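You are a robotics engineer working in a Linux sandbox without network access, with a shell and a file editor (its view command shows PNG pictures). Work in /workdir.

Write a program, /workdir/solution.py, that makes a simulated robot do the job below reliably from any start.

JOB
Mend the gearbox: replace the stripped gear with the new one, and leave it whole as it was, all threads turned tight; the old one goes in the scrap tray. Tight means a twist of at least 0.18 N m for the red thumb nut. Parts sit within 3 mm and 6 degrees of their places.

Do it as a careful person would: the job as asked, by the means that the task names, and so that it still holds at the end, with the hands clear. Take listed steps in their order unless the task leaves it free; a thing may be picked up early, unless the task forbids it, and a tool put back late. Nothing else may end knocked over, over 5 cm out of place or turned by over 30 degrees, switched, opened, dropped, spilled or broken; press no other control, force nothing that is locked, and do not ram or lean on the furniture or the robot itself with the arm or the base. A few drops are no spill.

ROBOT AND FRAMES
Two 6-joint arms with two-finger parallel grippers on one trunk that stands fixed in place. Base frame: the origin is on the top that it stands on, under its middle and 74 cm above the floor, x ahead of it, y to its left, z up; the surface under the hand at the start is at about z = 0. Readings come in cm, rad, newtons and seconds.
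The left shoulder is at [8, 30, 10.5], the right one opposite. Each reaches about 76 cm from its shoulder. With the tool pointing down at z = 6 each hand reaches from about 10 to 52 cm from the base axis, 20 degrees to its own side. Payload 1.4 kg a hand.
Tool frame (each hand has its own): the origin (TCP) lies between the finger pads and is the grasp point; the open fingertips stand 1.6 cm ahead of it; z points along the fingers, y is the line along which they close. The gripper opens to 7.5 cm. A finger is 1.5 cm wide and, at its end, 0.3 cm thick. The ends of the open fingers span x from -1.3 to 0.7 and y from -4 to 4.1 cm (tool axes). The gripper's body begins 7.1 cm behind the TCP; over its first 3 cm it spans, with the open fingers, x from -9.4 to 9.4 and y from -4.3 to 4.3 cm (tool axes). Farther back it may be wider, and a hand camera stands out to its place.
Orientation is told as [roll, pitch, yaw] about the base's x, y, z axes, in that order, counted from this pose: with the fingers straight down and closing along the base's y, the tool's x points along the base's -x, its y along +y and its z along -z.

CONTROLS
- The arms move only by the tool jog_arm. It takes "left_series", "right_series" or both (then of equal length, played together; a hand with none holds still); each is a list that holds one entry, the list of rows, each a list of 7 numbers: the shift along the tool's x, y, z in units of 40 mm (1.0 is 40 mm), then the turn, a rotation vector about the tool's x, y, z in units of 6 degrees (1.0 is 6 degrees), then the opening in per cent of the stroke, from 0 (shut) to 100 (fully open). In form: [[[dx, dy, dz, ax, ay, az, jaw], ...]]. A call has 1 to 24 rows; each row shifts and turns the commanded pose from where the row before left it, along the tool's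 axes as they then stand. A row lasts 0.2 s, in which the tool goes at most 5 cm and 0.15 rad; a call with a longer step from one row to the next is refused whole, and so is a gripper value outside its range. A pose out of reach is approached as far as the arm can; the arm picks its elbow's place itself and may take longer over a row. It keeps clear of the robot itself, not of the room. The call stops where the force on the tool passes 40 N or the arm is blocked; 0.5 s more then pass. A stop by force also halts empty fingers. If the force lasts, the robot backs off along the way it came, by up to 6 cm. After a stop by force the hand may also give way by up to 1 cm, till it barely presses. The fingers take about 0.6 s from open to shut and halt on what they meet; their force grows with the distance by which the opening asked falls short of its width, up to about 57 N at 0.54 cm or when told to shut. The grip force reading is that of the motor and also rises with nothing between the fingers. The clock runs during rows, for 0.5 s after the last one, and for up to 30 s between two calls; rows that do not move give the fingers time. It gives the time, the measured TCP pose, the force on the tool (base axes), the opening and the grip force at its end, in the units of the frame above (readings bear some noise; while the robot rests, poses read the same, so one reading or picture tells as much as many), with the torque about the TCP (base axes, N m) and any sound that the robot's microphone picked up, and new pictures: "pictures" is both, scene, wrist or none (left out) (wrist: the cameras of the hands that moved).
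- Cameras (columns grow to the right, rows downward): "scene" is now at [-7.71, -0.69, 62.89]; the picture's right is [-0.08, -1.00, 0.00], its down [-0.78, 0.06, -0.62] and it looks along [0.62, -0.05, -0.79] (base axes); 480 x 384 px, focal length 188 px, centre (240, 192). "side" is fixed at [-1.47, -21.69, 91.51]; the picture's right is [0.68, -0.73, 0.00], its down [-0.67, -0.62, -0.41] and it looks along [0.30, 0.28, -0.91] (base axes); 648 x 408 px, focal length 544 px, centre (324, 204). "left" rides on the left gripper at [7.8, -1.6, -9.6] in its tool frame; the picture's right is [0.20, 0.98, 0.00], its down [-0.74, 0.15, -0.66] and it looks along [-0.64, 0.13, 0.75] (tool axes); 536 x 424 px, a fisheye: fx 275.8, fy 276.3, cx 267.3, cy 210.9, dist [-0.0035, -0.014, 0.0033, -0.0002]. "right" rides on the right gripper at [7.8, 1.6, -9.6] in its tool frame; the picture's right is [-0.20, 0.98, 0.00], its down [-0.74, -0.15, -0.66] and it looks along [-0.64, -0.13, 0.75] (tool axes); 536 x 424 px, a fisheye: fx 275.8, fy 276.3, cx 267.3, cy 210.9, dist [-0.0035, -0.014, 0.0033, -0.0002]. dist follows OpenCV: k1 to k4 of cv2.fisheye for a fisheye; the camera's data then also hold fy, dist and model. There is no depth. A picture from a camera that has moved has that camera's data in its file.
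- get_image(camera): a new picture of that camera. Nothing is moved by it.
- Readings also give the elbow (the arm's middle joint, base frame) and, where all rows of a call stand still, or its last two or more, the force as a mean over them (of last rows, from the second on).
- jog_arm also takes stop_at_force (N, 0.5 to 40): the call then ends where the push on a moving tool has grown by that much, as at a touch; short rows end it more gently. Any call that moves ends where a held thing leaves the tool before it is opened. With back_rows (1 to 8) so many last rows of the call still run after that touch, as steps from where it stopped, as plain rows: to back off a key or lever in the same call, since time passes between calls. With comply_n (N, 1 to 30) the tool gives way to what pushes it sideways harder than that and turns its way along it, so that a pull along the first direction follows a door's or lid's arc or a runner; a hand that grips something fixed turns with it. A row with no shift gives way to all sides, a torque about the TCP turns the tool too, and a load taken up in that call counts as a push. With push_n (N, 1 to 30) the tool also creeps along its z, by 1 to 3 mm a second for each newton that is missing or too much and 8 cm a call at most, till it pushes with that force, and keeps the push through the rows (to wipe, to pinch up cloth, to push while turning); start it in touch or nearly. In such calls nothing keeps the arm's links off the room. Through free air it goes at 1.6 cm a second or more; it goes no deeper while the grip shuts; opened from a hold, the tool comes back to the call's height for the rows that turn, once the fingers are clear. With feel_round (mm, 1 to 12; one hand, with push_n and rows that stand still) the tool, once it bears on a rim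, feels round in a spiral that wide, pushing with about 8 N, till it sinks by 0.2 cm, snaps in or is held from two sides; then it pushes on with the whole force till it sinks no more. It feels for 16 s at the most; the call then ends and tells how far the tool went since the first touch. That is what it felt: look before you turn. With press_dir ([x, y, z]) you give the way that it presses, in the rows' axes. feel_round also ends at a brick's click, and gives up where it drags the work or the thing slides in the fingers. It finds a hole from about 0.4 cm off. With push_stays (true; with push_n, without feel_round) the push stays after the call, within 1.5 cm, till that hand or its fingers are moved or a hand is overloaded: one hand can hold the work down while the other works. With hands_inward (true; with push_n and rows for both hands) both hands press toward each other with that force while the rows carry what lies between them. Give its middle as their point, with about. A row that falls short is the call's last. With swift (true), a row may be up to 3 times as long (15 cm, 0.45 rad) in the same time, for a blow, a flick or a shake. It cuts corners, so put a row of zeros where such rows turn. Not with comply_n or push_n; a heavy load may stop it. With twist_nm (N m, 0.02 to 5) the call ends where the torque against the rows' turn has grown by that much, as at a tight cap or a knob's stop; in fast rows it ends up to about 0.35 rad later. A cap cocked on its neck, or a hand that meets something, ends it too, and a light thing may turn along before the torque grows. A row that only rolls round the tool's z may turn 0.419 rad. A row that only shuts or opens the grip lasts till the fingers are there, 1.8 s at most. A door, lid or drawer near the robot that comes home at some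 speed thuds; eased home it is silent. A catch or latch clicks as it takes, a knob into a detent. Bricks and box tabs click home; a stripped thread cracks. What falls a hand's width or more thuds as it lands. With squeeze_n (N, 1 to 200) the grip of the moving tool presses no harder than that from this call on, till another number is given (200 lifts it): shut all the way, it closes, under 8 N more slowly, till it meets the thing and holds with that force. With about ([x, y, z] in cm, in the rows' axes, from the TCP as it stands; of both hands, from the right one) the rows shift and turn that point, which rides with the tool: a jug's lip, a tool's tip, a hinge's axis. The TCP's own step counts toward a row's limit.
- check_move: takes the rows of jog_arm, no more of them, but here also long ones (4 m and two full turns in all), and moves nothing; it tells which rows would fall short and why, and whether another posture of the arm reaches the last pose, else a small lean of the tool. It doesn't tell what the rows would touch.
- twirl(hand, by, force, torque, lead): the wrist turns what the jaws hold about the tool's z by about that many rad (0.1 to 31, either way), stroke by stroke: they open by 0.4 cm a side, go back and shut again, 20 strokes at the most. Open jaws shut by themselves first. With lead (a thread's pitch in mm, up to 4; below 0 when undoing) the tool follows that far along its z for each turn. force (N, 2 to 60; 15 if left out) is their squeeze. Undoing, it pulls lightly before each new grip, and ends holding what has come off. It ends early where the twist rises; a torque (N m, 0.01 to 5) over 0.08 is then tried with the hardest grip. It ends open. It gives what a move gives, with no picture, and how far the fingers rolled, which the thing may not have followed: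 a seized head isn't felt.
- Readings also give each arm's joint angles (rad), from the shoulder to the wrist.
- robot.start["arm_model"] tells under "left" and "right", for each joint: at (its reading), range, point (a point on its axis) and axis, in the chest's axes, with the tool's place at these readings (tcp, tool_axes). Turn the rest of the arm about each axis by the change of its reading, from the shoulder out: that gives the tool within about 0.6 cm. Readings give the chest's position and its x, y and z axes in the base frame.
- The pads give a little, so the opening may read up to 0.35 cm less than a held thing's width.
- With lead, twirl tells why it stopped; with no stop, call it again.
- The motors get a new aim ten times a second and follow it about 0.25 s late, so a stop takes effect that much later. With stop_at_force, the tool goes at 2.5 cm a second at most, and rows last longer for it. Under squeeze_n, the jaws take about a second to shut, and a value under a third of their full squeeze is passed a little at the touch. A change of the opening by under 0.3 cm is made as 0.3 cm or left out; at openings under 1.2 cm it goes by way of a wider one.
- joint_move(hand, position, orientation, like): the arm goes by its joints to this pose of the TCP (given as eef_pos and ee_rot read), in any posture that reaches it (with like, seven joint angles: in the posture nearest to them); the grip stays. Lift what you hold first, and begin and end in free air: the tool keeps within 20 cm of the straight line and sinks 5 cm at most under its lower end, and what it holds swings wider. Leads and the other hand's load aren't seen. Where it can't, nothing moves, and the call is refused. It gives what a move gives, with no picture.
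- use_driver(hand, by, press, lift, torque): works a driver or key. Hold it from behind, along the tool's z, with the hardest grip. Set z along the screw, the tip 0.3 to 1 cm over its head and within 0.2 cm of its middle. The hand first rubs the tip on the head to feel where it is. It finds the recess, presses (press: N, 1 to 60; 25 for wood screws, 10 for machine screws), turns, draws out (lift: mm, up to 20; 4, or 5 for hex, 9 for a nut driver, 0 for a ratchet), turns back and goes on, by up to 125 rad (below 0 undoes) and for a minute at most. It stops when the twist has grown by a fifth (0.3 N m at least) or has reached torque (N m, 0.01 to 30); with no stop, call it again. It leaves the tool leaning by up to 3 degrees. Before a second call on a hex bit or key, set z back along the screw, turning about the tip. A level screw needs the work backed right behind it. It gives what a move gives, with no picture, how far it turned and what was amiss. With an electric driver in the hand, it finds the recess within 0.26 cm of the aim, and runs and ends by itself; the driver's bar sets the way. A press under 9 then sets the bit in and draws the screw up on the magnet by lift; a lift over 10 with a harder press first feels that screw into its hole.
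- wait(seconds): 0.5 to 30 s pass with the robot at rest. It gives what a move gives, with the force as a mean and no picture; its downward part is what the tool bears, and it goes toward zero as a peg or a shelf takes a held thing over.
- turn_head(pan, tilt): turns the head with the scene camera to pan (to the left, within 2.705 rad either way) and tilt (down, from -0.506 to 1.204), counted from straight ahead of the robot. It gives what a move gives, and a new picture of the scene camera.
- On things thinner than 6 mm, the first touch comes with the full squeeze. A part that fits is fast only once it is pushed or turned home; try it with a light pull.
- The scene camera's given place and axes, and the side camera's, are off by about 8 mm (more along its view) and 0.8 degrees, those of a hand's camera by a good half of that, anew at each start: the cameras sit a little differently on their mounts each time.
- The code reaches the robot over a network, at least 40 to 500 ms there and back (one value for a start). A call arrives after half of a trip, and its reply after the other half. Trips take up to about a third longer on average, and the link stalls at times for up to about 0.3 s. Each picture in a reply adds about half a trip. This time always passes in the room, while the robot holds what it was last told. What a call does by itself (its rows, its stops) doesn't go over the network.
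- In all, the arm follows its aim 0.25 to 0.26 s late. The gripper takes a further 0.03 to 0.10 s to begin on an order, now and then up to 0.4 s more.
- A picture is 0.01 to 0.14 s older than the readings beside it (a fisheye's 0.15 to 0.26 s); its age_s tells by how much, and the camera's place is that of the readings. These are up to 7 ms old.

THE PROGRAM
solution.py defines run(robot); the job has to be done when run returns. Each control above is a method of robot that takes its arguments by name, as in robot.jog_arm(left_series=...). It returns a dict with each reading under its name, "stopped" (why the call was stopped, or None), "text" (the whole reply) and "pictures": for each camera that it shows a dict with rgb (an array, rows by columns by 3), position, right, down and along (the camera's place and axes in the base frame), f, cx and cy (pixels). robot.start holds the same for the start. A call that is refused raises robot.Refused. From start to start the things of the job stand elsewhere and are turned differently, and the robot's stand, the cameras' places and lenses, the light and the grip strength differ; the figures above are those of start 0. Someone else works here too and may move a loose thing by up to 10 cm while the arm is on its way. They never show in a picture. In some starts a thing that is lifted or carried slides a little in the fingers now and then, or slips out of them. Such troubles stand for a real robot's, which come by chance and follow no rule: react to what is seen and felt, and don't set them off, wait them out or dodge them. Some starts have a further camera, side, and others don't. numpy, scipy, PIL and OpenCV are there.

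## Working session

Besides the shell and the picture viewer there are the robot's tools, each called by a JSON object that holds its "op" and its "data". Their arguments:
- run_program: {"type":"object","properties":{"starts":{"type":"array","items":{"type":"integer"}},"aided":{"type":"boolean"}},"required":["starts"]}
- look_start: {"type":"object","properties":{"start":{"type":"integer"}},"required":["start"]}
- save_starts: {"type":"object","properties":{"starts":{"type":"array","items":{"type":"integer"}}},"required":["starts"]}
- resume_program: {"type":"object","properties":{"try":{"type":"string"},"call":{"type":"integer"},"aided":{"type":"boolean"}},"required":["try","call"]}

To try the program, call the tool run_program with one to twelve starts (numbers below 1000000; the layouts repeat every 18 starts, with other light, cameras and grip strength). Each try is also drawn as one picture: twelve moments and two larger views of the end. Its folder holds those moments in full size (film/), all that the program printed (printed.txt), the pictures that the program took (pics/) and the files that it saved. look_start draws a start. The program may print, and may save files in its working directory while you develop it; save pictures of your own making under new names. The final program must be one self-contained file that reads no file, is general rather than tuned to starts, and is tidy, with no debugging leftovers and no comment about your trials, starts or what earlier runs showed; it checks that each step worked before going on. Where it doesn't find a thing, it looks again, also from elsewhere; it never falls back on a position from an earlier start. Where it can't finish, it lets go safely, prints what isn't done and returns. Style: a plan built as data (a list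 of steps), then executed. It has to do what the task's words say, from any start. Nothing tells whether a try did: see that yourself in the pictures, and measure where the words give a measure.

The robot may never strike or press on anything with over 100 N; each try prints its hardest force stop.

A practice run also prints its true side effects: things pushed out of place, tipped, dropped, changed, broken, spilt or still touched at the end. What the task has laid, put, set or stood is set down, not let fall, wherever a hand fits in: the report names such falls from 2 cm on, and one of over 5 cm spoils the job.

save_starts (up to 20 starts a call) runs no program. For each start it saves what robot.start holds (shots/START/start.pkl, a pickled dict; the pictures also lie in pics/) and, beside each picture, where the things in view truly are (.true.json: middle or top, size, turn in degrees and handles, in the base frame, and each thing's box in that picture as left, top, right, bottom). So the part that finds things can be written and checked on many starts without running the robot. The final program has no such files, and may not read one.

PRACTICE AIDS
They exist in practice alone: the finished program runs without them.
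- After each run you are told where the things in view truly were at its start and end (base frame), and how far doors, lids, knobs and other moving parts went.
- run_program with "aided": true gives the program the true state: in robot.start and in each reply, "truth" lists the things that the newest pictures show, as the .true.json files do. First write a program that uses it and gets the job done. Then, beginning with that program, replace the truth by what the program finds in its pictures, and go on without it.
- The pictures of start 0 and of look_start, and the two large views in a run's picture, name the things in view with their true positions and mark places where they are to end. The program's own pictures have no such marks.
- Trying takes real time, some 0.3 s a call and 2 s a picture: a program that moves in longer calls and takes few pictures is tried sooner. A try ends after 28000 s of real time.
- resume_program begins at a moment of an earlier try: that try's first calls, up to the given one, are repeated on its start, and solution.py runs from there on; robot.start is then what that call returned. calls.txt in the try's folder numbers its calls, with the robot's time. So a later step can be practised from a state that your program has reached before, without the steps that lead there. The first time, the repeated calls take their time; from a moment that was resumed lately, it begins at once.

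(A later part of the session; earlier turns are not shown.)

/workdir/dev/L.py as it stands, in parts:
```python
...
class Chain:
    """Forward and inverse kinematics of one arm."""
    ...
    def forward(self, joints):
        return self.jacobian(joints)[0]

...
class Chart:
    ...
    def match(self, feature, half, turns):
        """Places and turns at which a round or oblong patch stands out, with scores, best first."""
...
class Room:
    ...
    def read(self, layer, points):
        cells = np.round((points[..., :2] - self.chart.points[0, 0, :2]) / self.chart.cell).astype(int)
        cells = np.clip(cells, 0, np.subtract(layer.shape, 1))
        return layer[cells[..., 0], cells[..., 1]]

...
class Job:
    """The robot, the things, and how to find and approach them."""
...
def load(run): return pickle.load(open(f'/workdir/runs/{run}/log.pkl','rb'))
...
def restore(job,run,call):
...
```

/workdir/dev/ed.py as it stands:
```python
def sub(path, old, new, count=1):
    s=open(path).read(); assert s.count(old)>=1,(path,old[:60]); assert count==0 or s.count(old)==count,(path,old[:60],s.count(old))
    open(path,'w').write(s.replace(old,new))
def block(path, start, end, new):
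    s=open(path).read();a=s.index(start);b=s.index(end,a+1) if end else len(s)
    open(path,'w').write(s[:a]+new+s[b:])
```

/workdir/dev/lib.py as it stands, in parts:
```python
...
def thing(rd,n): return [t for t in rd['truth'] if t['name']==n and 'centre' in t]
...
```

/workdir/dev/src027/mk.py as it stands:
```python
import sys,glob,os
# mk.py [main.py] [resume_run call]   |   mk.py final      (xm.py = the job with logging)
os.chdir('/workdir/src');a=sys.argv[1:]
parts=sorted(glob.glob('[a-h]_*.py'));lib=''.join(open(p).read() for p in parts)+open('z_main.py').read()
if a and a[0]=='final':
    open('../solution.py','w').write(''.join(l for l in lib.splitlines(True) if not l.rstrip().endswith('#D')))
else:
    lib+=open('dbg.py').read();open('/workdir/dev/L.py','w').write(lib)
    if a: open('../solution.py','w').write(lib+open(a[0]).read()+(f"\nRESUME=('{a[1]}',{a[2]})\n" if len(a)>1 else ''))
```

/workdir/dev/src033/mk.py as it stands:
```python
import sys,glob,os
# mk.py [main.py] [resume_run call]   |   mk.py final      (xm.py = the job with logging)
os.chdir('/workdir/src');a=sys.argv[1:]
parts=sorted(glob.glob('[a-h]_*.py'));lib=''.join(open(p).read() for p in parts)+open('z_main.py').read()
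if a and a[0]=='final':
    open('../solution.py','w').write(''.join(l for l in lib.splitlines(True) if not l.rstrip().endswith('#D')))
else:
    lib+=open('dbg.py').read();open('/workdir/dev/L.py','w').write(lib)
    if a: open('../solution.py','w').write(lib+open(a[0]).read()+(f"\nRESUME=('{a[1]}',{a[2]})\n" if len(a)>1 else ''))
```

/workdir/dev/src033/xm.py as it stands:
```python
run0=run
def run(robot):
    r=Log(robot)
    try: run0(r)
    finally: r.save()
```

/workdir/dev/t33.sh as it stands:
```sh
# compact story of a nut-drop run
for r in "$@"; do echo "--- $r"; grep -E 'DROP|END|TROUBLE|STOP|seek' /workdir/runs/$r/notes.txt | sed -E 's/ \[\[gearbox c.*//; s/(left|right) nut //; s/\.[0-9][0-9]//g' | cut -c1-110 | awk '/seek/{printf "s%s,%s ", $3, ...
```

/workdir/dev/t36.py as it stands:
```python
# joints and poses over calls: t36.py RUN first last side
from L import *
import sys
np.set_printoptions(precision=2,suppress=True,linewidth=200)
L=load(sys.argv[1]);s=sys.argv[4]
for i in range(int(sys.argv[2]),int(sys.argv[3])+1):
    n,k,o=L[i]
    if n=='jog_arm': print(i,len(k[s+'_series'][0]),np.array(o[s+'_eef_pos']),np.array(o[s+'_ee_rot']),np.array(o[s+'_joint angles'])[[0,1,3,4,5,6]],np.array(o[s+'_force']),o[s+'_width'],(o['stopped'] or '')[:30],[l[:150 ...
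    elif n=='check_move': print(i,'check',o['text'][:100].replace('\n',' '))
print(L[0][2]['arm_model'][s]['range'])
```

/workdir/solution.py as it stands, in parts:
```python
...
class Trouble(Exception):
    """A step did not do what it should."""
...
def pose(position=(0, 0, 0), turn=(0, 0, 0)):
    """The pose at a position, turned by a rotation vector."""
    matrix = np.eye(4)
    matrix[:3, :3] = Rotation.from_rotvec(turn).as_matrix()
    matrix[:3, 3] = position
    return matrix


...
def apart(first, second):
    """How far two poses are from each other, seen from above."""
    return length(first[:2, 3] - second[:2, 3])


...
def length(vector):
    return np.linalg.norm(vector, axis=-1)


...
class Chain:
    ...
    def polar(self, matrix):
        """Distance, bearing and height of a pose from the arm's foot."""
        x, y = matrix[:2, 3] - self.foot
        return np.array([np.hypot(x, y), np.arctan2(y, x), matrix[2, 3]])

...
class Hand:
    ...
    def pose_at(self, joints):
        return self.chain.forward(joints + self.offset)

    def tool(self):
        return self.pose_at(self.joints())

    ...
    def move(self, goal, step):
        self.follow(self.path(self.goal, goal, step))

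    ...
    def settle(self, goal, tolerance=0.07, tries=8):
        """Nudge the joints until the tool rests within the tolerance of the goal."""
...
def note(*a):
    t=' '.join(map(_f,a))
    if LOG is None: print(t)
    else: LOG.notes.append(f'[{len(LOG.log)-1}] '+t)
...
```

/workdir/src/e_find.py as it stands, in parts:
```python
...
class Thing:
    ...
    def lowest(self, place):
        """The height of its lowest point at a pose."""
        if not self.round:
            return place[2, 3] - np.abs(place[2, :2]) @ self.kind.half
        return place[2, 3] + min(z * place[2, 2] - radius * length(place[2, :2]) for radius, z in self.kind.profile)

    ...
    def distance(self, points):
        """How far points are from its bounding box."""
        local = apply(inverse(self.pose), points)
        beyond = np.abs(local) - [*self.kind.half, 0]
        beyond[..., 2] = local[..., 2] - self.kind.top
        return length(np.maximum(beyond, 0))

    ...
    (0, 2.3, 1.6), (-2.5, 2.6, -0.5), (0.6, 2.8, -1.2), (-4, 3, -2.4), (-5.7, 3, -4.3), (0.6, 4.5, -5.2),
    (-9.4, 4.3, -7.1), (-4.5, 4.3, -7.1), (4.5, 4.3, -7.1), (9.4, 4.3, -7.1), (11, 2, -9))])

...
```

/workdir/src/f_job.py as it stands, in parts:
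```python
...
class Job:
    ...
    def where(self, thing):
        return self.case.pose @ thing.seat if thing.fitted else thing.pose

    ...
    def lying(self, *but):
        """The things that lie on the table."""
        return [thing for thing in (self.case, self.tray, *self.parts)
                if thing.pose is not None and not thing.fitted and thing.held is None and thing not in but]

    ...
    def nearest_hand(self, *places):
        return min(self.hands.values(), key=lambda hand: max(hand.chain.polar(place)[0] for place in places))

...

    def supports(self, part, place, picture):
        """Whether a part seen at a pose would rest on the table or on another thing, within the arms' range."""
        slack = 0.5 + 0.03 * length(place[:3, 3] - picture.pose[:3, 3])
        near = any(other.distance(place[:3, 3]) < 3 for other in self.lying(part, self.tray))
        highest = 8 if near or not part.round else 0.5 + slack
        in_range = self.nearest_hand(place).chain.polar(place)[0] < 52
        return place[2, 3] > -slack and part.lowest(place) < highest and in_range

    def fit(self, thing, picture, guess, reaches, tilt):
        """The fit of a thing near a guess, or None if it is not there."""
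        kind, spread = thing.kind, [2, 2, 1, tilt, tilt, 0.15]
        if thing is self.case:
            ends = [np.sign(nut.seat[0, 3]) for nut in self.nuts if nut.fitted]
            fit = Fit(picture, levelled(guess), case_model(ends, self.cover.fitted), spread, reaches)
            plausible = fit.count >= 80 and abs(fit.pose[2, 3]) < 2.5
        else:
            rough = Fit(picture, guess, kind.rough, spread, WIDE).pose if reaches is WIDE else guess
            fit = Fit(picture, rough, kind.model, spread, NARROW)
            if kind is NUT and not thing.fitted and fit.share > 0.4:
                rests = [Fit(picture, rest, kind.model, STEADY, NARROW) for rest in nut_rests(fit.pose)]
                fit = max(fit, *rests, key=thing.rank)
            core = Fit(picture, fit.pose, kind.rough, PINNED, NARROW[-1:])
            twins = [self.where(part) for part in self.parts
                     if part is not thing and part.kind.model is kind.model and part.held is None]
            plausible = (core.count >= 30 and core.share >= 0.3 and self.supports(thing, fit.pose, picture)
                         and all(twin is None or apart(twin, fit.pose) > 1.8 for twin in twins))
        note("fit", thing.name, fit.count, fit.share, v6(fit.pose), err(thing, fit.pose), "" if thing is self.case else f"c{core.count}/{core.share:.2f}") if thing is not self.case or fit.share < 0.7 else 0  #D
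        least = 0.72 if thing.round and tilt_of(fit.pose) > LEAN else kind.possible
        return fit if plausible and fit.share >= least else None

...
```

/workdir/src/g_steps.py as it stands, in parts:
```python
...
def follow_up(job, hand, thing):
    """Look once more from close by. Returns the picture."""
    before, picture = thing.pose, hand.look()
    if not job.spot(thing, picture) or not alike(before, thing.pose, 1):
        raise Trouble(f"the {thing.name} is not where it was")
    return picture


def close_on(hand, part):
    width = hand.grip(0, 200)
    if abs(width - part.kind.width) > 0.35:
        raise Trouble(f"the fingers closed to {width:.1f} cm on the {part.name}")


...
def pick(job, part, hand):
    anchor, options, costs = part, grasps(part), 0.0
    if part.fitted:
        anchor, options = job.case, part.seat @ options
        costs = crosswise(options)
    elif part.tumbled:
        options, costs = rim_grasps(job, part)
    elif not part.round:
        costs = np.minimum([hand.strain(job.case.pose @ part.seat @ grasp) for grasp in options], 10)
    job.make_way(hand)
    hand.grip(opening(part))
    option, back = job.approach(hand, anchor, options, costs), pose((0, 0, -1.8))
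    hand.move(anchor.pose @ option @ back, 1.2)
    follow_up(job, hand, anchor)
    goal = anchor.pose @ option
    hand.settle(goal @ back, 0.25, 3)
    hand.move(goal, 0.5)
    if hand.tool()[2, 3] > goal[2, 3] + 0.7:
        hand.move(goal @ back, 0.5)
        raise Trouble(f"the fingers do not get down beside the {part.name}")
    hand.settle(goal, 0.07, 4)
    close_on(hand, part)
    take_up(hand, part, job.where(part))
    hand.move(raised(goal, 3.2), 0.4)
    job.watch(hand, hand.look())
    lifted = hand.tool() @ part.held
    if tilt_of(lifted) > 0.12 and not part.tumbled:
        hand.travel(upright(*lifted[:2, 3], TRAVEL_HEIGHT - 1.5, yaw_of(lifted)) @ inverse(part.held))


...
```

{"op": "run_program", "data": {"starts": [7,14], "aided": true}}

```text
start 7: the program ran to its end; ended at 1327 s after 802 calls; force stops 2, the hardest at 44 N; side effects: none; picture: runs/035_start7/film.png
truly, at the start (base frame, cm): gearbox case middle [21.0, -4.6, 3.2], turned -115.0 degrees; small gear middle [23.0, -0.2, 3.9], turned -115.0 degrees; large gear middle [19.5, -7.9, 3.9], turned -115.0 degrees; new gear middle [23.1, -25.5, 1.6], turned -79.0 degrees; gearbox cover middle [21.0, -4.6, 6.4], turned -115.0 degrees; red thumb nut middle [24.6, 3.0, 6.4], turned -115.0 degrees; red thumb nut middle [17.5, -12.2, 6.4], turned -115.0 degrees; stripped gear middle [21.6, -3.6, 3.9], turned -107.0 degrees; scrap tray top [27.4, 19.6, 0.4], turned -101.0 degrees; blue spares tray middle [27.3, -31.3, 0.5], turned -87.0 degrees; scrap tray middle [27.4, 19.6, 1.6], turned -101.0 degrees; green plug middle [26.0, 43.2, 0.7], turned 180.0 degrees; blue plug middle [20.7, 43.4, 0.7], turned -180.0 degrees; gearbox leaflet middle [55.2, 5.3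, 13.3], turned -90.0 degrees; yellow plug middle [15.5, 43.2, 0.7], turned 180.0 degrees; shirt basket middle [34.0, -63.2, 4.0], turned 180.0 degrees
truly, at the end (base frame, cm): gearbox case middle [21.0, -4.6, 3.2], turned -115.0 degrees; small gear middle [23.0, -0.3, 3.9], turned -115.0 degrees; large gear middle [19.4, -7.9, 3.9], turned -115.0 degrees; new gear middle [23.1, -25.5, 1.6], turned -79.0 degrees; gearbox cover middle [21.0, -4.6, 6.4], turned -115.0 degrees; red thumb nut middle [13.9, 13.5, 0.7], turned 52.0 degrees; red thumb nut middle [40.0, 13.2, 0.7], turned 40.0 degrees; stripped gear middle [21.6, -3.6, 3.9], turned -107.0 degrees; scrap tray top [27.4, 19.7, 0.4], turned -101.0 degrees; blue spares tray middle [27.3, -31.3, 0.5], turned -87.0 degrees; scrap tray middle [27.4, 19.7, 1.6], turned -101.0 degrees; green plug middle [26.0, 43.2, 0.7], turned 180.0 degrees; blue plug middle [20.7, 43.4, 0.7], turned -180.0 degrees; yellow plug middle [15.5, 43.2, 0.7], turned 180.0 degrees; shirt basket middle [34.0, -63.2, 4.0], turned 180.0 degrees; teal club t-shirt middle [33.1, -64.2, 3.9], its own corners (two of the hem, then the upper outer ends) [[41.2, -64.7, 0.6], [33.6, -66.5, 0.5], [31.5, -54.4, 0.5], [39.2, -71.5, 0.7]], the middle of its top edge [23.9, -58.9, 0.6], 17% lying open
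Attempt 1 to recover failed: the left hand was stopped in row 3 (left hand): the force on the tool passed its limit at 44 N (the readings are from after the stop); the commanded pose is now the measured one.
Attempt 1 to recover failed: the left hand was stopped in row 2 (left hand): the force on the tool passed its limit at 42 N (the readings are from after the stop); the commanded pose is now the measured one.
Attempt 1 to drop failed: the left nut is not where it was.

start 14: the program ran to its end; ended at 1417 s after 785 calls; force stops 0; side effects: none; picture: runs/035_start14/film.png
truly, at the start (base frame, cm): gearbox case middle [21.9, -6.7, 3.2], turned -95.0 degrees; small gear middle [22.3, -1.9, 3.9], turned -95.0 degrees; large gear middle [21.6, -10.4, 3.9], turned -95.0 degrees; new gear middle [25.3, -27.5, 1.6], turned -78.0 degrees; gearbox cover middle [21.9, -6.7, 6.4], turned -95.0 degrees; red thumb nut middle [22.6, 1.7, 6.4], turned -95.0 degrees; red thumb nut middle [21.2, -15.1, 6.4], turned -95.0 degrees; stripped gear middle [22.1, -5.6, 3.9], turned -86.0 degrees; scrap tray top [26.9, 19.5, 0.4], turned -78.0 degrees; blue spares tray middle [29.7, -33.2, 0.5], turned -86.0 degrees; scrap tray middle [26.9, 19.5, 1.6], turned -78.0 degrees; green plug middle [26.0, 43.2, 0.7], turned 180.0 degrees; gearbox leaflet middle [54.6, -10.1, 13.3], turned -84.0 degrees; blue plug middle [20.7, 43.4, 0.7], turned -180.0 degrees; shirt basket middle [34.0, -63.2, 4.0], turned 180.0 degrees; teal club t-shirt middle [33.1, -64.2, 3.9], its own corners (two of the hem, then the upper outer ends) [[41.2, -64.7, 0.6], [33.6, -66.5, 0.5], [31.5, -54.4, 0.5], [39.2, -71.5, 0.7]], the middle of its top edge [23.9, -58.9, 0.6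], 17% lying open
truly, at the end (base frame, cm): gearbox case middle [21.9, -6.7, 3.2], turned -95.0 degrees; small gear middle [22.3, -1.9, 3.9], turned -95.0 degrees; large gear middle [21.6, -10.4, 3.9], turned -95.0 degrees; new gear middle [25.3, -27.5, 1.6], turned -78.0 degrees; gearbox cover middle [21.9, -6.7, 6.4], turned -95.0 degrees; red thumb nut middle [11.5, 31.8, 1.3], turned 101.0 degrees; red thumb nut middle [21.2, -15.1, 6.4], turned -95.0 degrees; stripped gear middle [22.1, -5.6, 3.9], turned -86.0 degrees; scrap tray top [26.9, 19.5, 0.4], turned -78.0 degrees; blue spares tray middle [29.7, -33.2, 0.5], turned -86.0 degrees; scrap tray middle [26.9, 19.5, 1.6], turned -78.0 degrees; green plug middle [26.0, 43.2, 0.7], turned 180.0 degrees; blue plug middle [20.7, 43.4, 0.7], turned -180.0 degrees; gearbox leaflet middle [54.6, -10.1, 13.3], turned -84.0 degrees; shirt basket middle [34.0, -63.2, 4.0], turned 180.0 degrees; teal club t-shirt middle [33.1, -64.2, 3.9], its own corners (two of the hem, then the upper outer ends) [[41.2, -64.7, 0.6], [33.6, -66.5, 0.5], [31.5, -54.4, 0.5], [39.2, -71.5, 0.7]], the middle of its top edge [23.9, -58.9, 0.6], 17% lying open
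Attempt 1 to recover failed: the left hand was stopped in row 5 (left hand): the held thing left the tool; the commanded pose is now the measured one.
Attempt 1 to recover failed: the left nut does not stay where it is seen.
Attempt 2 to recover failed: the left nut is not to be found.
Attempt 3 to recover failed: the left nut is not to be found.
Attempt 4 to recover failed: the left nut is not to be found.
Attempt 5 to recover failed: the left nut is not to be found.
Attempt 6 to recover failed: the left nut is not to be found.
Attempt 7 to recover failed: the left nut is not to be found.
Attempt 8 to recover failed: the left nut is not to be found.
```

```bash
cd /workdir; sh dev/t33.sh 035_start7 035_start14 | cut -c1-200 | head -70
```

```text
--- 035_start7
[130] DROP [24 11 6] 0 [[[23 8 0] 180]]
s[24,11 s[37,10 
[172] STOP left stopped in row 3 (left hand): the force on the tool passed its limit a
[172] TROUBLE the left hand was stopped in row 3 (left hand): the force on the tool passed its limit at 44 N (
s[37,9 s[37,13 s[37,13 
[269] END True [[[13 13 0] 0]]
[288] DROP [20 11 4] 0 [[[26 10 0] 180]]
s[20,12 s[37,10 
[327] STOP left stopped in row 2 (left hand): the force on the tool passed its limit a
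[327] TROUBLE the left hand was stopped in row 2 (left hand): the force on the tool passed its limit at 42 N (
s[37,10 s[37,14 s[37,13 
[424] END True [[[13 13 0] 0]]
[432] TROUBLE the is not where it was
s[12,8 
[458] DROP [24 6 5] 0 [[[28 7 0] 180]]
s[24,6 s[36,14 s[36,13 
[558] END True [[[13 13 0] 0]]
[645] DROP [27 10 4] 0 [[[13 13 0] 0] [[24 11 0] 0]]
s[26,10 s[38,14 
[698] END True [[[13 13 0] 0] [[40 13 0] 0]]
[721] DROP [27 6 5] 0 [[[13 13 0] 0] [[30 7 0] 0]]
s[27,6 
[751] END True [[[13 13 0] 0] [[40 13 0] 0]]
[771] DROP [28 4 6] 0 [[[13 13 0] 0] [[31 7 0] 0]]
s[28,4 
[802] END True [[[13 13 0] 0] [[40 13 0] 0]]
--- 035_start14
[135] DROP [20 5 6] 0 [[[23 5 0] 180]]
s[20,5 
[156] STOP left stopped in row 5 (left hand): the held thing left the tool; the comman
[156] TROUBLE the left hand was stopped in row 5 (left hand): the held thing left the tool; the commanded pose
s[40,23 
[190] END True [[[15 11 0] 0]]
[210] DROP [20 15 6] 0 [[[11 31 1] 90]]
s[20,15 s[23,-17 s[22,-16 s[20,-15 s[22,-12 s[32,-25 s[34,-6 s[18,-15 s[23,-17 s[22,-16 s[20,-15 s[22,-12 s[32,-25 s[34,-6 s[18,-15 s[23,-17 s[22,-16 s[20,-15 s[22,-12 s[32,-25 s[34,-6 s[18,-15 s[23,-
[394] TROUBLE the does not stay where it is seen
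s[18,-15 s[23,-17 s[22,-16 s[20,-15 s[22,-12 s[32,-25 s[34,-6 s[22,12 s[32,25 s[34,6 
[437] TROUBLE the is not to be found
s[18,-15 s[23,-17 s[22,-16 s[20,-15 s[22,-12 s[32,-25 s[34,-6 s[22,12 s[22,-8 s[23,-17 s[22,-16 s[20,-15 s[22,-12 s[32,-25 s[34,-6 s[22,12 s[32,25 s[34,6 
[522] TROUBLE the is not to be found
s[22,-8 s[23,-17 s[22,-16 s[20,-15 s[22,-12 s[32,-25 s[34,-6 s[22,12 s[22,-7 s[23,-17 s[22,-16 s[20,-15 s[22,-12 s[32,-25 s[34,-6 s[22,12 s[32,25 s[34,6 
[607] TROUBLE the is not to be found
s[22,-7 s[23,-17 s[22,-16 s[20,-15 s[22,-12 s[32,-25 s[34,-6 s[22,12 s[32,25 s[34,6 
[651] TROUBLE the is not to be found
s[22,-7 s[23,-17 s[22,-16 s[20,-15 s[22,-12 s[32,-25 s[34,-6 s[22,12 s[32,25 s[34,6 
[695] TROUBLE the is not to be found
s[22,-7 s[23,-17 s[22,-16 s[20,-15 s[22,-12 s[32,-25 s[34,-6 s[22,12 s[32,25 s[34,6 
[739] TROUBLE the is not to be found
s[22,-7 s[23,-17 s[22,-16 s[20,-15 s[22,-12 s[32,-25 s[34,-6 s[22,12 s[32,25 s[34,6 
[783] TROUBLE the is not to be found
[785] END False [[[11 31 1] 90]]
```

```bash
cd /workdir/dev && grep -E '^\[(15[0-9]|16[0-9]|17[0-4])\]' ../runs/035_start7/notes.txt | grep -v ' fit ' | cut -c1-200; python3 t36.py 035_start7 152 176 left | cut -c1-200 | grep -v check; python3 t36.py 035_start7 316 329 left | cut -c1-200| grep -v check; grep -E '^\[(42[4-9]|43[0-2])\]' ../runs/035_start7/notes.txt | cut -c1-200
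```

```text
[150] choose left [37.00 10.48 1.78] -90.00 1.38 -1.02
[156] seek left nut [37.00 10.00 0.00]
[157] choose left [37.00 10.00 12.00] -90.00 1.32 -0.88
[162] choose left [36.64 9.37 1.09] -150.00 11.59 -1.66
[171] left settle 0.25 3 3 [-0.26 -0.00 -2.84]
[172] STOP left stopped in row 3 (left hand): the force on the tool passed its limit a
[172] TROUBLE the left hand was stopped in row 3 (left hand): the force on the tool passed its limit at 44 N (the readings are from after the stop); the commanded pose is now the measured one
[172] == recover
[172] seek left nut [37.09 9.82 1.41]
[173] choose left [37.09 9.82 12.00] -90.00 1.41 -0.87
152 11 [38.78  9.53  4.1 ] [-0.01 -0.53 -1.54] [ 0.45  0.33  1.79  0.77  1.1  -1.03] [-0.8 -0.1  0.3] 2.42  []
153 8 [38.73  9.5   2.18] [-0.01 -0.53 -1.54] [ 0.45  0.35  1.84  0.69  1.1  -1.03] [-0.8 -0.1  0.6] 2.42  []
154 1 [38.72  9.45  2.22] [-0.01 -0.53 -1.54] [ 0.45  0.35  1.84  0.69  1.1  -1.02] [-0.6 -0.2 -0.7] 2.42  []
155 1 [38.71  9.44  2.22] [-0.01 -0.53 -1.54] [ 0.45  0.35  1.84  0.69  1.1  -1.02] [-0.3 -0.7 -0.4] 4.5  []
156 6 [38.76  9.42  4.49] [-0.01 -0.53 -1.54] [ 0.45  0.32  1.78  0.77  1.1  -1.03] [-0.5 -0.6 -0.4] 4.5  []
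158 14 [38.36  8.79 12.18] [ 0.01 -0.04 -1.53] [ 0.66  0.54  1.15  1.42  1.54 -0.87] [-1.9  2.  -0.8] 4.5  []
161 1 [38.39  8.76 12.15] [ 0.01 -0.04 -1.53] [ 0.66  0.55  1.14  1.43  1.54 -0.87] [-1.   0.9 -1.1] 4.0  []
163 19 [37.97  8.5  10.88] [ 0.07  0.62 -2.54] [ 0.94  0.29  1.79  0.95  2.18 -1.66] [ 0.4 -0.8  0.5] 4.0  []
166 9 [37.54  8.04  6.41] [ 0.09  0.65 -2.54] [ 0.97  0.35  1.92  0.76  2.22 -1.64] [-2.8  3.8 18.8] 4.06  []
169 2 [37.51  8.02  6.42] [ 0.1   0.66 -2.54] [ 0.97  0.34  1.93  0.75  2.23 -1.64] [-1.8  3.9 21.1] 4.06  []
170 2 [37.49  8.04  6.3 ] [ 0.12  0.66 -2.52] [ 0.97  0.34  1.94  0.73  2.22 -1.64] [-3.9  4.1 27.7] 4.06  []
171 2 [37.39  8.06  5.88] [ 0.12  0.65 -2.52] [ 0.97  0.34  1.95  0.72  2.22 -1.63] [-3.4  6.3 30.1] 4.08  []
172 6 [37.45  8.54  6.78] [ 0.1   0.67 -2.53] [ 0.97  0.33  1.94  0.75  2.24 -1.64] [0.1 0.3 2.8] 4.03 stopped in row 3 (left hand):  []
174 24 [38.17  8.53 10.59] [ 0.01 -0.06 -1.84] [ 0.67  0.48  1.29  1.33  1.52 -1.17] [-1.2  1.2  0.6] 4.0  []
175 4 [38.45  8.58 10.92] [-0.01 -0.06 -1.52] [ 0.65  0.55  1.18  1.38  1.52 -0.87] [-0.5  0.  -0.3] 4.0  []
[[-2.58309, 3.01942], [-1.53589, 2.05949], [0.0, 0.0], [0.03491, 3.05433], [-1.53589, 1.53589], [0.03491, 3.10669], [-2.05949, 2.05949]]
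316 1 [38.44  8.86 12.07] [ 0.01 -0.04 -1.53] [ 0.65  0.55  1.14  1.43  1.55 -0.87] [-1.5  1.3 -0.6] 4.03  []
318 19 [37.95  8.83 10.72] [ 0.07  0.62 -2.54] [ 0.94  0.27  1.81  0.94  2.18 -1.67] [-0.2 -1.4  0.2] 4.03  []
321 9 [37.51  8.36  6.41] [ 0.09  0.66 -2.54] [ 0.96  0.34  1.93  0.75  2.22 -1.64] [-3.8  2.2 19.6] 4.06  []
324 2 [37.46  8.25  6.48] [ 0.1   0.66 -2.54] [ 0.97  0.34  1.94  0.74  2.23 -1.64] [-2.3  3.4 21.7] 4.06  []
325 2 [37.43  8.31  6.3 ] [ 0.12  0.66 -2.52] [ 0.97  0.33  1.96  0.72  2.23 -1.64] [-3.9  4.3 26.7] 4.08  []
326 2 [37.26  8.46  5.82] [ 0.1   0.66 -2.53] [ 0.97  0.34  1.96  0.72  2.23 -1.64] [-3.7  6.9 31.9] 4.08  []
327 6 [37.43  8.85  6.93] [ 0.09  0.68 -2.54] [ 0.97  0.32  1.95  0.76  2.25 -1.64] [-0.1  0.5  3.3] 4.03 stopped in row 2 (left hand):  []
329 24 [38.18  8.8  10.43] [ 0.   -0.06 -1.84] [ 0.67  0.48  1.3   1.33  1.52 -1.18] [-1.9  2.6 -1.9] 4.03  []
[[-2.58309, 3.01942], [-1.53589, 2.05949], [0.0, 0.0], [0.03491, 3.05433], [-1.53589, 1.53589], [0.03491, 3.10669], [-2.05949, 2.05949]]
[424] END True [[[13.80 13.60 0.70] 0]] [[gearbox c [21.00 -4.60 3.20] -115.00 0] [blue spar [27.30 -31.30 0.50] -87.00 0]]
[424] == drop
[426] choose left [11.77 14.10 1.89] -104.83 0.04 -0.50
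[429] fit left nut 91 0.94 [11.96 14.01 -0.53 0.12 0.12 -96.03] e[-1.84 0.41 -0.53] c91/0.94
[429] fit left nut 92 0.96 [11.97 14.01 -0.54 0.11 0.05 -89.52] e[-1.83 0.41 -0.54] c92/0.96
[432] fit left nut 5 0.02 [11.81 14.37 -0.55 0.04 0.03 -119.83] e[-2.29 6.27 -0.55] c5/0.02
[432] fit left nut 4 0.00 [11.69 14.46 -0.68 -0.09 -0.11 -119.84] e[-2.41 6.36 -0.68] c5/0.02
[432] fit left nut 80 0.86 [12.34 8.23 -0.47 -0.46 -0.07 -119.69] e[-1.76 0.13 -0.47] c80/0.86
[432] fit left nut 82 0.88 [12.34 8.22 -0.47 -0.61 -0.50 -118.92] e[-1.76 0.12 -0.47] c82/0.88
[432] fit left nut 29 0.25 [20.34 16.04 -0.78 0.34 -0.06 -119.92] e[6.24 7.94 -0.78] c26/0.23
[432] fit left nut 39 0.25 [19.21 16.60 0.10 -31.82 22.90 -116.75] e[5.11 8.50 0.10] c42/0.30
[432] fit left nut 25 0.26 [22.42 13.95 -0.32 -0.57 0.20 -119.85] e[8.32 5.85 -0.32] c24/0.24
[432] fit left nut 26 0.25 [22.43 13.57 -0.42 -14.59 -10.13 -119.06] e[8.33 5.47 -0.42] c28/0.25
[432] fit left nut 24 0.25 [30.63 13.81 0.48 0.68 0.36 -119.83] e[16.53 5.71 0.48] c24/0.25
[432] fit left nut 33 0.23 [29.71 14.33 1.00 32.60 -6.51 -116.92] e[15.61 6.23 1.00] c31/0.18
[432] fit left nut 8 0.00 [21.89 19.59 0.45 -0.13 0.06 -119.83] e[7.79 11.49 0.45] c7/0.00
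[432] fit left nut 8 0.06 [21.37 19.76 0.44 -16.26 11.17 -118.96] e[7.27 11.66 0.44] c5/0.02
[432] TROUBLE the left nut is not where it was
[432] == drop
[432] seek left nut [12.34 8.21 -0.48]
```

```bash
cd /workdir/dev && grep -E '^\[(21[0-9]|2[2-6][0-9])\]' ../runs/035_start14/notes.txt | awk '/ fit /{ if ($6>=0.57) print; next} {print}' | grep -v settle | cut -c1-200 | head -70
```

```text
[210] DROP left nut [20.10 15.03 6.52] 0.63 [[[11.50 31.80 1.30] 90]]
[212] == recover
[212] seek left nut [20.15 15.03 0.00]
[213] choose left [20.15 15.03 12.00] -90.00 0.00 -0.59
[217] fit left nut 57 0.64 [22.73 -9.88 2.50 -38.80 87.73 -126.13] e[1.53 5.22 -3.20] c57/0.64
[217] fit left nut 57 0.58 [24.34 -12.05 2.51 158.95 20.92 -66.28] e[3.14 3.05 -3.19] c56/0.55
[217] fit left nut 57 0.64 [22.74 -9.91 2.48 -38.40 87.64 -126.37] e[1.54 5.19 -3.22] c57/0.64
[217] fit left nut 56 0.57 [24.37 -12.14 2.46 158.77 20.80 -67.03] e[3.17 2.96 -3.24] c55/0.55
[217] fit left nut 56 0.62 [22.72 -9.85 2.53 34.69 67.59 -42.13] e[1.52 5.25 -3.17] c56/0.62
[219] seek left nut [23.40 -17.00 0.20]
[220] choose right [23.40 -17.00 12.00] -0.00 0.00 0.57
[223] fit left nut 86 0.84 [20.67 -15.60 5.37 2.60 -1.47 -163.80] e[-0.53 -0.50 -0.33] c87/0.86
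[223] fit left nut 88 0.86 [20.69 -15.60 5.44 6.31 -1.37 -163.79] e[-0.51 -0.50 -0.26] c88/0.86
[223] fit left nut 87 0.86 [20.68 -15.60 5.37 2.72 -1.41 -163.75] e[-0.52 -0.50 -0.33] c87/0.86
[223] fit left nut 89 0.89 [20.69 -15.60 5.43 6.37 -1.65 -163.66] e[-0.51 -0.50 -0.27] c88/0.86
[223] fit left nut 85 0.86 [20.66 -15.59 5.34 -0.77 0.12 156.65] e[-0.54 -0.49 -0.36] c84/0.86
[223] fit left nut 86 0.91 [20.66 -15.59 5.35 -0.77 0.12 143.35] e[-0.54 -0.49 -0.35] c85/0.90
[223] fit left nut 88 0.89 [20.69 -15.60 5.43 5.26 -2.31 -144.65] e[-0.51 -0.50 -0.27] c88/0.89
[223] fit left nut 89 0.89 [20.69 -15.60 5.43 6.07 -1.32 -168.97] e[-0.51 -0.50 -0.27] c89/0.89
[223] fit left nut 88 0.89 [20.70 -15.58 5.41 5.99 -0.80 -155.51] e[-0.50 -0.48 -0.29] c88/0.89
[223] fit left nut 88 0.86 [20.69 -15.59 5.42 -6.42 -0.21 177.33] e[-0.51 -0.49 -0.28] c88/0.86
[223] fit left nut 83 0.84 [20.66 -15.59 5.34 -0.34 -0.48 14.83] e[-0.54 -0.49 -0.36] c84/0.84
[223] fit left nut 85 0.88 [20.66 -15.59 5.35 -0.73 0.10 131.91] e[-0.54 -0.49 -0.35] c85/0.88
[223] fit left nut 84 0.84 [20.66 -15.59 5.34 -0.76 0.28 168.27] e[-0.54 -0.49 -0.36] c84/0.84
[223] fit left nut 85 0.90 [20.66 -15.59 5.35 -0.82 0.14 142.86] e[-0.54 -0.49 -0.35] c85/0.90
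[223] fit left nut 88 0.89 [20.69 -15.60 5.43 5.34 -2.09 -145.96] e[-0.51 -0.50 -0.27] c89/0.89
[223] fit left nut 89 0.89 [20.69 -15.60 5.43 6.22 -1.25 -168.93] e[-0.51 -0.50 -0.27] c87/0.84
[223] fit left nut 88 0.89 [20.70 -15.59 5.41 5.97 -1.01 -155.19] e[-0.50 -0.49 -0.29] c88/0.89
[223] fit left nut 88 0.86 [20.69 -15.59 5.42 -6.38 -0.04 177.95] e[-0.51 -0.49 -0.28] c88/0.86
[223] fit left nut 84 0.84 [20.66 -15.59 5.35 -0.26 -0.57 -4.04] e[-0.54 -0.49 -0.35] c84/0.86
[223] fit left nut 85 0.89 [20.66 -15.59 5.35 -0.71 0.03 145.38] e[-0.54 -0.49 -0.35] c84/0.86
[223] fit left nut 84 0.84 [20.66 -15.59 5.34 -0.77 0.23 167.94] e[-0.54 -0.49 -0.36] c84/0.84
[223] fit left nut 85 0.90 [20.66 -15.59 5.35 -0.79 0.17 143.06] e[-0.54 -0.49 -0.35] c85/0.90
[223] fit left nut 88 0.89 [20.69 -15.61 5.42 5.07 -2.77 -144.37] e[-0.51 -0.51 -0.28] c88/0.89
[223] fit left nut 88 0.86 [20.69 -15.60 5.43 6.16 -1.28 -168.93] e[-0.51 -0.50 -0.27] c89/0.89
[223] fit left nut 88 0.89 [20.70 -15.58 5.41 5.82 -0.85 -153.19] e[-0.50 -0.48 -0.29] c88/0.89
[223] fit left nut 87 0.86 [20.69 -15.60 5.42 4.82 -2.23 -145.38] e[-0.51 -0.50 -0.28] c87/0.86
[223] fit left nut 85 0.86 [20.66 -15.59 5.35 -0.31 -0.50 19.88] e[-0.54 -0.49 -0.35] c85/0.86
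[223] fit left nut 84 0.86 [20.66 -15.59 5.35 -0.79 0.25 159.00] e[-0.54 -0.49 -0.35] c84/0.84
[223] fit left nut 84 0.84 [20.66 -15.59 5.35 -0.77 0.29 168.27] e[-0.54 -0.49 -0.35] c84/0.84
[223] seek left nut [22.00 -16.20 2.72]
[224] choose right [22.00 -16.20 12.00] -0.00 0.00 0.63
[227] fit left nut 92 0.98 [20.68 -15.62 5.34 -0.07 0.06 106.09] e[-0.52 -0.52 -0.36] c92/0.98
[227] fit left nut 92 0.95 [20.68 -15.62 5.34 -0.06 0.02 122.66] e[-0.52 -0.52 -0.36] c92/0.95
[227] fit left nut 91 0.94 [20.68 -15.62 5.34 -0.13 0.08 95.66] e[-0.52 -0.52 -0.36] c91/0.94
[227] fit left nut 92 0.95 [20.68 -15.62 5.34 -0.13 0.09 115.26] e[-0.52 -0.52 -0.36] c92/0.95
[227] fit left nut 93 0.98 [20.69 -15.62 5.33 0.14 -0.24 -144.38] e[-0.51 -0.52 -0.37] c93/0.98
[227] fit left nut 92 0.98 [20.68 -15.62 5.34 -0.01 -0.03 105.52] e[-0.52 -0.52 -0.36] c92/0.98
[227] fit left nut 92 0.95 [20.68 -15.62 5.34 0.07 -0.55 -171.23] e[-0.52 -0.52 -0.36] c92/0.95
[227] fit left nut 92 0.98 [20.68 -15.62 5.34 -0.08 0.08 103.51] e[-0.52 -0.52 -0.36] c92/0.98
[227] fit left nut 92 0.98 [20.68 -15.62 5.34 -0.09 0.09 103.15] e[-0.52 -0.52 -0.36] c92/0.98
[227] fit left nut 91 0.96 [20.68 -15.62 5.34 0.02 -0.18 -140.71] e[-0.52 -0.52 -0.36] c91/0.96
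[227] fit left nut 92 0.96 [20.68 -15.62 5.34 -0.08 0.04 85.43] e[-0.52 -0.52 -0.36] c92/0.96
[227] fit left nut 92 0.98 [20.68 -15.62 5.34 -0.11 -0.06 20.27] e[-0.52 -0.52 -0.36] c92/0.98
[227] fit left nut 75 0.63 [20.03 -16.14 7.06 -54.87 116.11 20.05] e[-1.17 -1.04 1.36] c78/0.67
[227] fit left nut 92 0.95 [20.67 -15.62 5.35 -0.06 0.17 151.11] e[-0.53 -0.52 -0.35] c92/0.95
[227] fit left nut 91 0.93 [20.68 -15.62 5.34 -0.06 0.15 163.44] e[-0.52 -0.52 -0.36] c92/0.95
[227] fit left nut 92 0.98 [20.68 -15.62 5.34 -0.11 0.07 103.69] e[-0.52 -0.52 -0.36] c92/0.98
[227] fit left nut 91 0.96 [20.68 -15.62 5.34 -0.12 -0.47 -151.54] e[-0.52 -0.52 -0.36] c92/0.96
[227] fit left nut 91 0.96 [20.69 -15.64 5.33 0.13 -1.51 -152.52] e[-0.51 -0.54 -0.37] c91/0.96
[227] fit left nut 92 0.96 [20.68 -15.62 5.35 -0.10 0.09 97.53] e[-0.52 -0.52 -0.35] c92/0.96
[227] fit left nut 93 0.98 [20.68 -15.62 5.35 0.02 -0.12 -139.24] e[-0.52 -0.52 -0.35] c93/0.98
[227] fit left nut 92 0.96 [20.67 -15.62 5.35 -0.06 0.00 94.62] e[-0.53 -0.52 -0.35] c92/0.96
[227] fit left nut 92 0.95 [20.68 -15.62 5.34 -0.10 -0.06 -7.83] e[-0.52 -0.52 -0.36] c92/0.95
[227] fit left nut 78 0.65 [20.04 -16.15 7.06 -54.97 116.21 20.94] e[-1.16 -1.05 1.36] c77/0.65
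[227] fit left nut 93 0.98 [20.68 -15.62 5.35 -0.07 0.09 158.81] e[-0.52 -0.52 -0.35] c93/0.98
[227] fit left nut 92 0.95 [20.68 -15.62 5.34 -0.08 0.13 163.45] e[-0.52 -0.52 -0.36] c92/0.95
[227] fit left nut 92 0.96 [20.69 -15.63 5.32 0.23 -1.46 -151.91] e[-0.51 -0.53 -0.38] c91/0.96
[227] fit left nut 92 0.95 [20.68 -15.62 5.35 -0.04 0.13 139.00] e[-0.52 -0.52 -0.35] c92/0.95
[227] fit left nut 92 0.96 [20.68 -15.63 5.33 -0.04 -1.27 -153.59] e[-0.52 -0.53 -0.37] c92/0.96
```

```bash
cd /workdir/dev && python3 - <<'E'
import re
N=open('../runs/035_start14/notes.txt').read().split('\n')
import numpy as np
last=None
for l in N:
    m=re.match(r'\[(\d+)\] fit left nut (\d+) ([\d.]+) \[([^\]]*)\]',l)
    if m and int(m[1])>212:
        v=np.array(m[4].split(),float)
        if float(m[3])>=.57 and np.hypot(v[0]-20.68,v[1]+15.62)>1.6 and int(m[1])!=last and (float(m[3])>=.72 or np.hypot(v[3],v[4])<40): print(l[:140]);last=int(m[1])
E
python3 - <<'E'
from L import *
import glob
Z=[]
for d in glob.glob('/workdir/runs/02[39]_start*')+glob.glob('/workdir/runs/035*')+glob.glob('/workdir/runs/021_start*'):
    try: Lg=pickle.load(open(d+'/log.pkl','rb'))
    except Exception as e: continue
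    ch={s:Chain(Lg[0][2],s) for s in ('left','right')};prev={}
    for i,(n,k,o) in enumerate(Lg):
        if n!='jog_arm': continue
        s='left' if 'left_series' in k else 'right';z=o[s+'_eef_pos'][2]
        if 'lag' in o and o['lag']['load'] is None and o['lag']['jaw']>0 and s in prev and prev[s]-z>2.5:
            Z.append((z-ch[s].forward(o['lag']['q'])[2,3],d[-11:],i))
        prev[s]=z
Z.sort();print(len(Z),np.percentile([z[0] for z in Z],[0,5,50,95,99]).round(2),[(round(a,2),b,c) for a,b,c in Z[-8:]])
E
```

```text
[243] fit left nut 71 0.72 [58.59 3.23 -1.70 2.39 2.52 -161.97] e[37.39 18.33 -7.40] c71/0.70
[280] fit left nut 64 0.62 [57.22 2.33 -0.57 2.23 -0.88 -24.97] e[36.02 17.43 -6.27] c62/0.58
[319] fit left nut 75 0.80 [18.81 -15.89 5.14 -16.26 50.98 34.32] e[-2.39 -0.79 -0.56] c75/0.80
[358] fit left nut 73 0.75 [18.75 -15.91 5.14 -16.70 51.30 32.26] e[-2.45 -0.81 -0.56] c73/0.75
[394] fit left nut 75 0.80 [18.77 -15.11 5.10 11.08 50.11 -24.10] e[-2.43 -0.01 -0.60] c75/0.80
[473] fit left nut 61 0.67 [22.64 -8.76 3.06 0.18 0.08 90.16] e[1.44 6.34 -2.64] c60/0.65
[558] fit left nut 62 0.63 [22.51 -7.72 3.68 4.63 3.30 -25.40] e[1.31 7.38 -2.02] c61/0.60
[643] fit left nut 73 0.77 [23.43 -21.18 -3.83 105.23 36.58 -105.10] e[2.23 -6.08 -9.53] c73/0.77
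[731] fit left nut 61 0.72 [23.46 -19.90 -2.86 17.24 -88.83 17.23] e[2.26 -4.80 -8.56] c61/0.72
198 [-5.   -0.24  0.02  0.31  2.31] [(np.float64(0.36), '/029_start8', 974), (np.float64(0.38), '/029_start8', 741), (np.float64(0.39), '/021_start7', 262), (np.float64(0.72), '/021_start9', 315), (np.float64(0.84), '/021_start7', 304), (np.float64(2.29), '/029_start8', 181), (np.float64(3.07), '/035_start7', 166), (np.float64(3.09), '/035_start7', 321)]
```

```bash
cd /workdir/dev && python3 - <<'E'
import re,glob,numpy as np
S=[]
for d in sorted(glob.glob('../runs/0[23]*_start*/notes.txt')):
    N=open(d).read().split('\n')
    for i,l in enumerate(N):
        if re.search(r'\] (unscrew|do up|tight at)',l):
            f=[x for x in N[max(0,i-5):i] if re.search(r'\] fit (left|right) nut',x)][-2:]
            if f: S.append((max(float(x.split()[5]) for x in f),d[8:19],l[:30]))
S.sort();print(len(S),S[:8])
for r in ('020','021','023','028','029','031','035'): print(r,[round(x,2) for x in np.percentile([s[0] for s in S if s[1].startswith(r)] or [0],[0,10,50])])
E
```

```text
100 [(0.64, '022_start10', '[148] unscrew left nut 220.02 '), (0.7, '029_start5/', '[451] unscrew right nut 220.02'), (0.72, '023_start31', '[74] unscrew right nut 220.02 '), (0.74, '021_start13', '[56] unscrew right nut 220.02 '), (0.74, '023_start22', '[64] unscrew right nut 220.02 '), (0.75, '030_start3/', '[57] unscrew left nut 229.18 5'), (0.77, '021_start13', '[154] unscrew left nut 220.02 '), (0.82, '020_start9/', '[676] tight at 5.69')]
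020 [np.float64(0.82), np.float64(0.85), np.float64(0.94)]
021 [np.float64(0.74), np.float64(0.76), np.float64(0.9)]
023 [np.float64(0.72), np.float64(0.86), np.float64(0.95)]
028 [np.float64(0.89), np.float64(0.9), np.float64(0.92)]
029 [np.float64(0.7), np.float64(0.77), np.float64(0.91)]
031 [np.float64(0.91), np.float64(0.91), np.float64(0.92)]
035 [np.float64(0.93), np.float64(0.94), np.float64(0.98)]
```

```bash
cd /workdir/dev && python3 - <<'E'
from ed import *
block('../src/f_job.py','''    def supports(self''','''    def fit(self''','''    def may_lie(self, part, place, picture):
        """Whether a part seen at a pose would be borne there, is in the arms' range, and is not its twin."""
        slack = 0.5 + 0.03 * length(place[:3, 3] - picture.pose[:3, 3])
        near = any(other.distance(place[:3, 3]) < 3 for other in self.lying(part, self.tray))
        highest = 8 if near or not part.round else 0.5 + slack
        twins = [self.where(other) for other in self.parts
                 if other is not part and other.kind.model is part.kind.model and other.held is None]
        return (place[2, 3] > -slack and part.lowest(place) < highest
                and self.nearest_hand(place).chain.polar(place)[0] < 52
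                and all(twin is None or apart(twin, place) > 1.3 + slack for twin in twins))

''')
block('../src/f_job.py','''            twins = [self.where(part) for part in self.parts''','''        note("fit", thing.name''','''            plausible = core.count >= 30 and core.share >= 0.3 and self.may_lie(thing, fit.pose, picture)
''')
sub('../src/e_find.py','''    (-9.4, 4.3, -7.1), (-4.5, 4.3, -7.1), (4.5, 4.3, -7.1), (9.4, 4.3, -7.1), (11, 2, -9))])''','''    (-9.4, 1.4, -7.1), (-9.4, 4.3, -7.1), (-4.5, 4.3, -7.1), (4.5, 4.3, -7.1), (9.4, 4.3, -7.1), (9.4, 1.4, -7.1),
    (11, 2, -9))])''')
sub('../src/g_steps.py','''    hand.move(anchor.pose @ option @ back, 1.2)
    follow_up(job, hand, anchor)
    goal = anchor.pose @ option
    hand.settle(goal @ back, 0.25, 3)
    hand.move(goal, 0.5)
    if hand.tool()[2, 3] > goal[2, 3] + 0.7:
        hand.move(goal @ back, 0.5)
        raise Trouble(f"the fingers do not get down beside the {part.name}")
    hand.settle''','''    come_down(hand, anchor.pose @ option @ back, 1.2)
    follow_up(job, hand, anchor)
    goal = anchor.pose @ option
    hand.settle(goal @ back, 0.25, 3)
    come_down(hand, goal, 0.5)
    hand.settle''')
sub('../src/g_steps.py','''def close_on(hand, part):''','''def come_down(hand, goal, step):
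    """Move the open hand down to a pose, and back again if something is in its way."""
    start = hand.pose_at(hand.goal)
    hand.move(goal, step)
    if hand.tool()[2, 3] > goal[2, 3] + 0.7:
        hand.move(start, step)
        raise Trouble(f"something is in the way of the {hand.side} hand")


def close_on(hand, part):''')
E
cd /workdir && python3 src/mk.py && grep -n "supports" src/*.py; cd dev && python3 t34.py None 3; cd .. && python3 src/mk.py final && python3 dev/t25.py; wc -l solution.py
```

```text
None 76 missed 3 wrong 2 cpu [1.3 3.9] share [0.71 0.8  0.93] z [-0.74 -0.46 -0.22  0.07  0.37]
   2912:765 ok 20/90 z-0.3 0.64; 2912:912 miss 0/0 z-0.4 0.00; 3112:153 miss 0/180 z0.0 0.00; 318:610 miss 0/90 z-0.6 0.02; 338:629 ok 0/90 z-0.4 0.84
unused local redness {'colours'}
unused local greyness {'colours'}
unused local blueness {'colours'}
unused def run
attrs never read set()
1925 solution.py
```

```bash
cd /workdir/dev && python3 - <<'E'
from L import *
S=pickle.load(open('nset.pkl','rb'))
x=[x for x in S if x['run']=='029_start12' and x['i']==912][0]
class R: start=pickle.load(open('/workdir/shots/0/start.pkl','rb'))
job=Job(R);print(restore(job,x['run'],x['state']),x['t']['centre'],[o['centre'] for o in x['others']],[(n.fitted,job.where(n)[:3,3].round(1)) for n in job.nuts])
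E
grep -E '^\[9(0[0-9]|1[0-9])\]' ../runs/029_start12/notes.txt | cut -c1-150 | head -20
```

```text
recover [32.5, -26.0, 1.1] [[33.8, -23.8, 1.3]] [(False, array([ 31.9, -24. ,   0. ])), (False, array([ 31. , -26.1,   0.2]))]
[900] DROP right nut [32.06 -23.87 9.75] 0.64 [[[32.50 -26.00 1.10] 0] [[33.80 -23.80 1.30] 32]]
[902] == recover
[902] seek right nut [31.94 -23.98 0.00]
[903] choose right [31.94 -23.98 12.00] -30.00 0.00 0.62
[907] fit right nut 68 0.66 [32.63 -23.97 0.05 -0.54 -5.80 103.83] e[-1.17 -0.17 0.25] tilt32 c69/0.66
[907] fit right nut 70 0.64 [32.65 -24.00 0.23 -8.74 -5.82 103.58] e[-1.15 -0.20 0.43] tilt32 c69/0.61
[907] fit right nut 83 0.86 [31.11 -26.25 0.20 -0.94 0.16 104.11] e[-1.39 -0.25 -0.20] c83/0.86
[907] fit right nut 83 0.86 [31.12 -26.26 0.20 -1.79 0.56 104.13] e[-1.38 -0.26 -0.20] c83/0.86
[907] fit right nut 62 0.57 [32.59 -24.02 0.04 0.09 -1.25 104.09] e[-1.21 -0.22 0.24] tilt32 c62/0.57
[907] fit right nut 87 0.84 [32.11 -24.31 0.52 5.69 36.60 101.06] e[-0.39 1.69 0.12] c87/0.84
[909] choose right [32.93 -23.54 2.29] 44.02 5.93 -0.36
[912] fit right nut 92 0.95 [32.02 -24.26 0.67 5.73 35.81 101.14] e[-0.48 1.74 0.27] c92/0.95
[912] fit right nut 92 0.95 [32.02 -24.25 0.66 5.81 35.39 101.19] e[-0.48 1.75 0.26] c92/0.95
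[915] fit right nut 84 0.88 [32.06 -24.25 0.73 6.10 34.88 101.13] e[-1.74 -0.45 0.93] tilt32 c85/0.90
[915] fit right nut 85 0.90 [32.06 -24.25 0.72 6.43 34.50 101.23] e[-1.74 -0.45 0.92] tilt32 c85/0.90
[916] right settle 0.25 1 3 [-0.06 -0.01 0.05]
```

```bash
cd /workdir/dev && python3 - <<'E'
from ed import *
sub('../src/f_job.py','apart(twin, place) > 1.3 + slack','apart(twin, place) > 0.8 + slack')
E
cd /workdir && cp -r src dev/src036 && python3 src/mk.py xm.py
```

```text
(no output)
```

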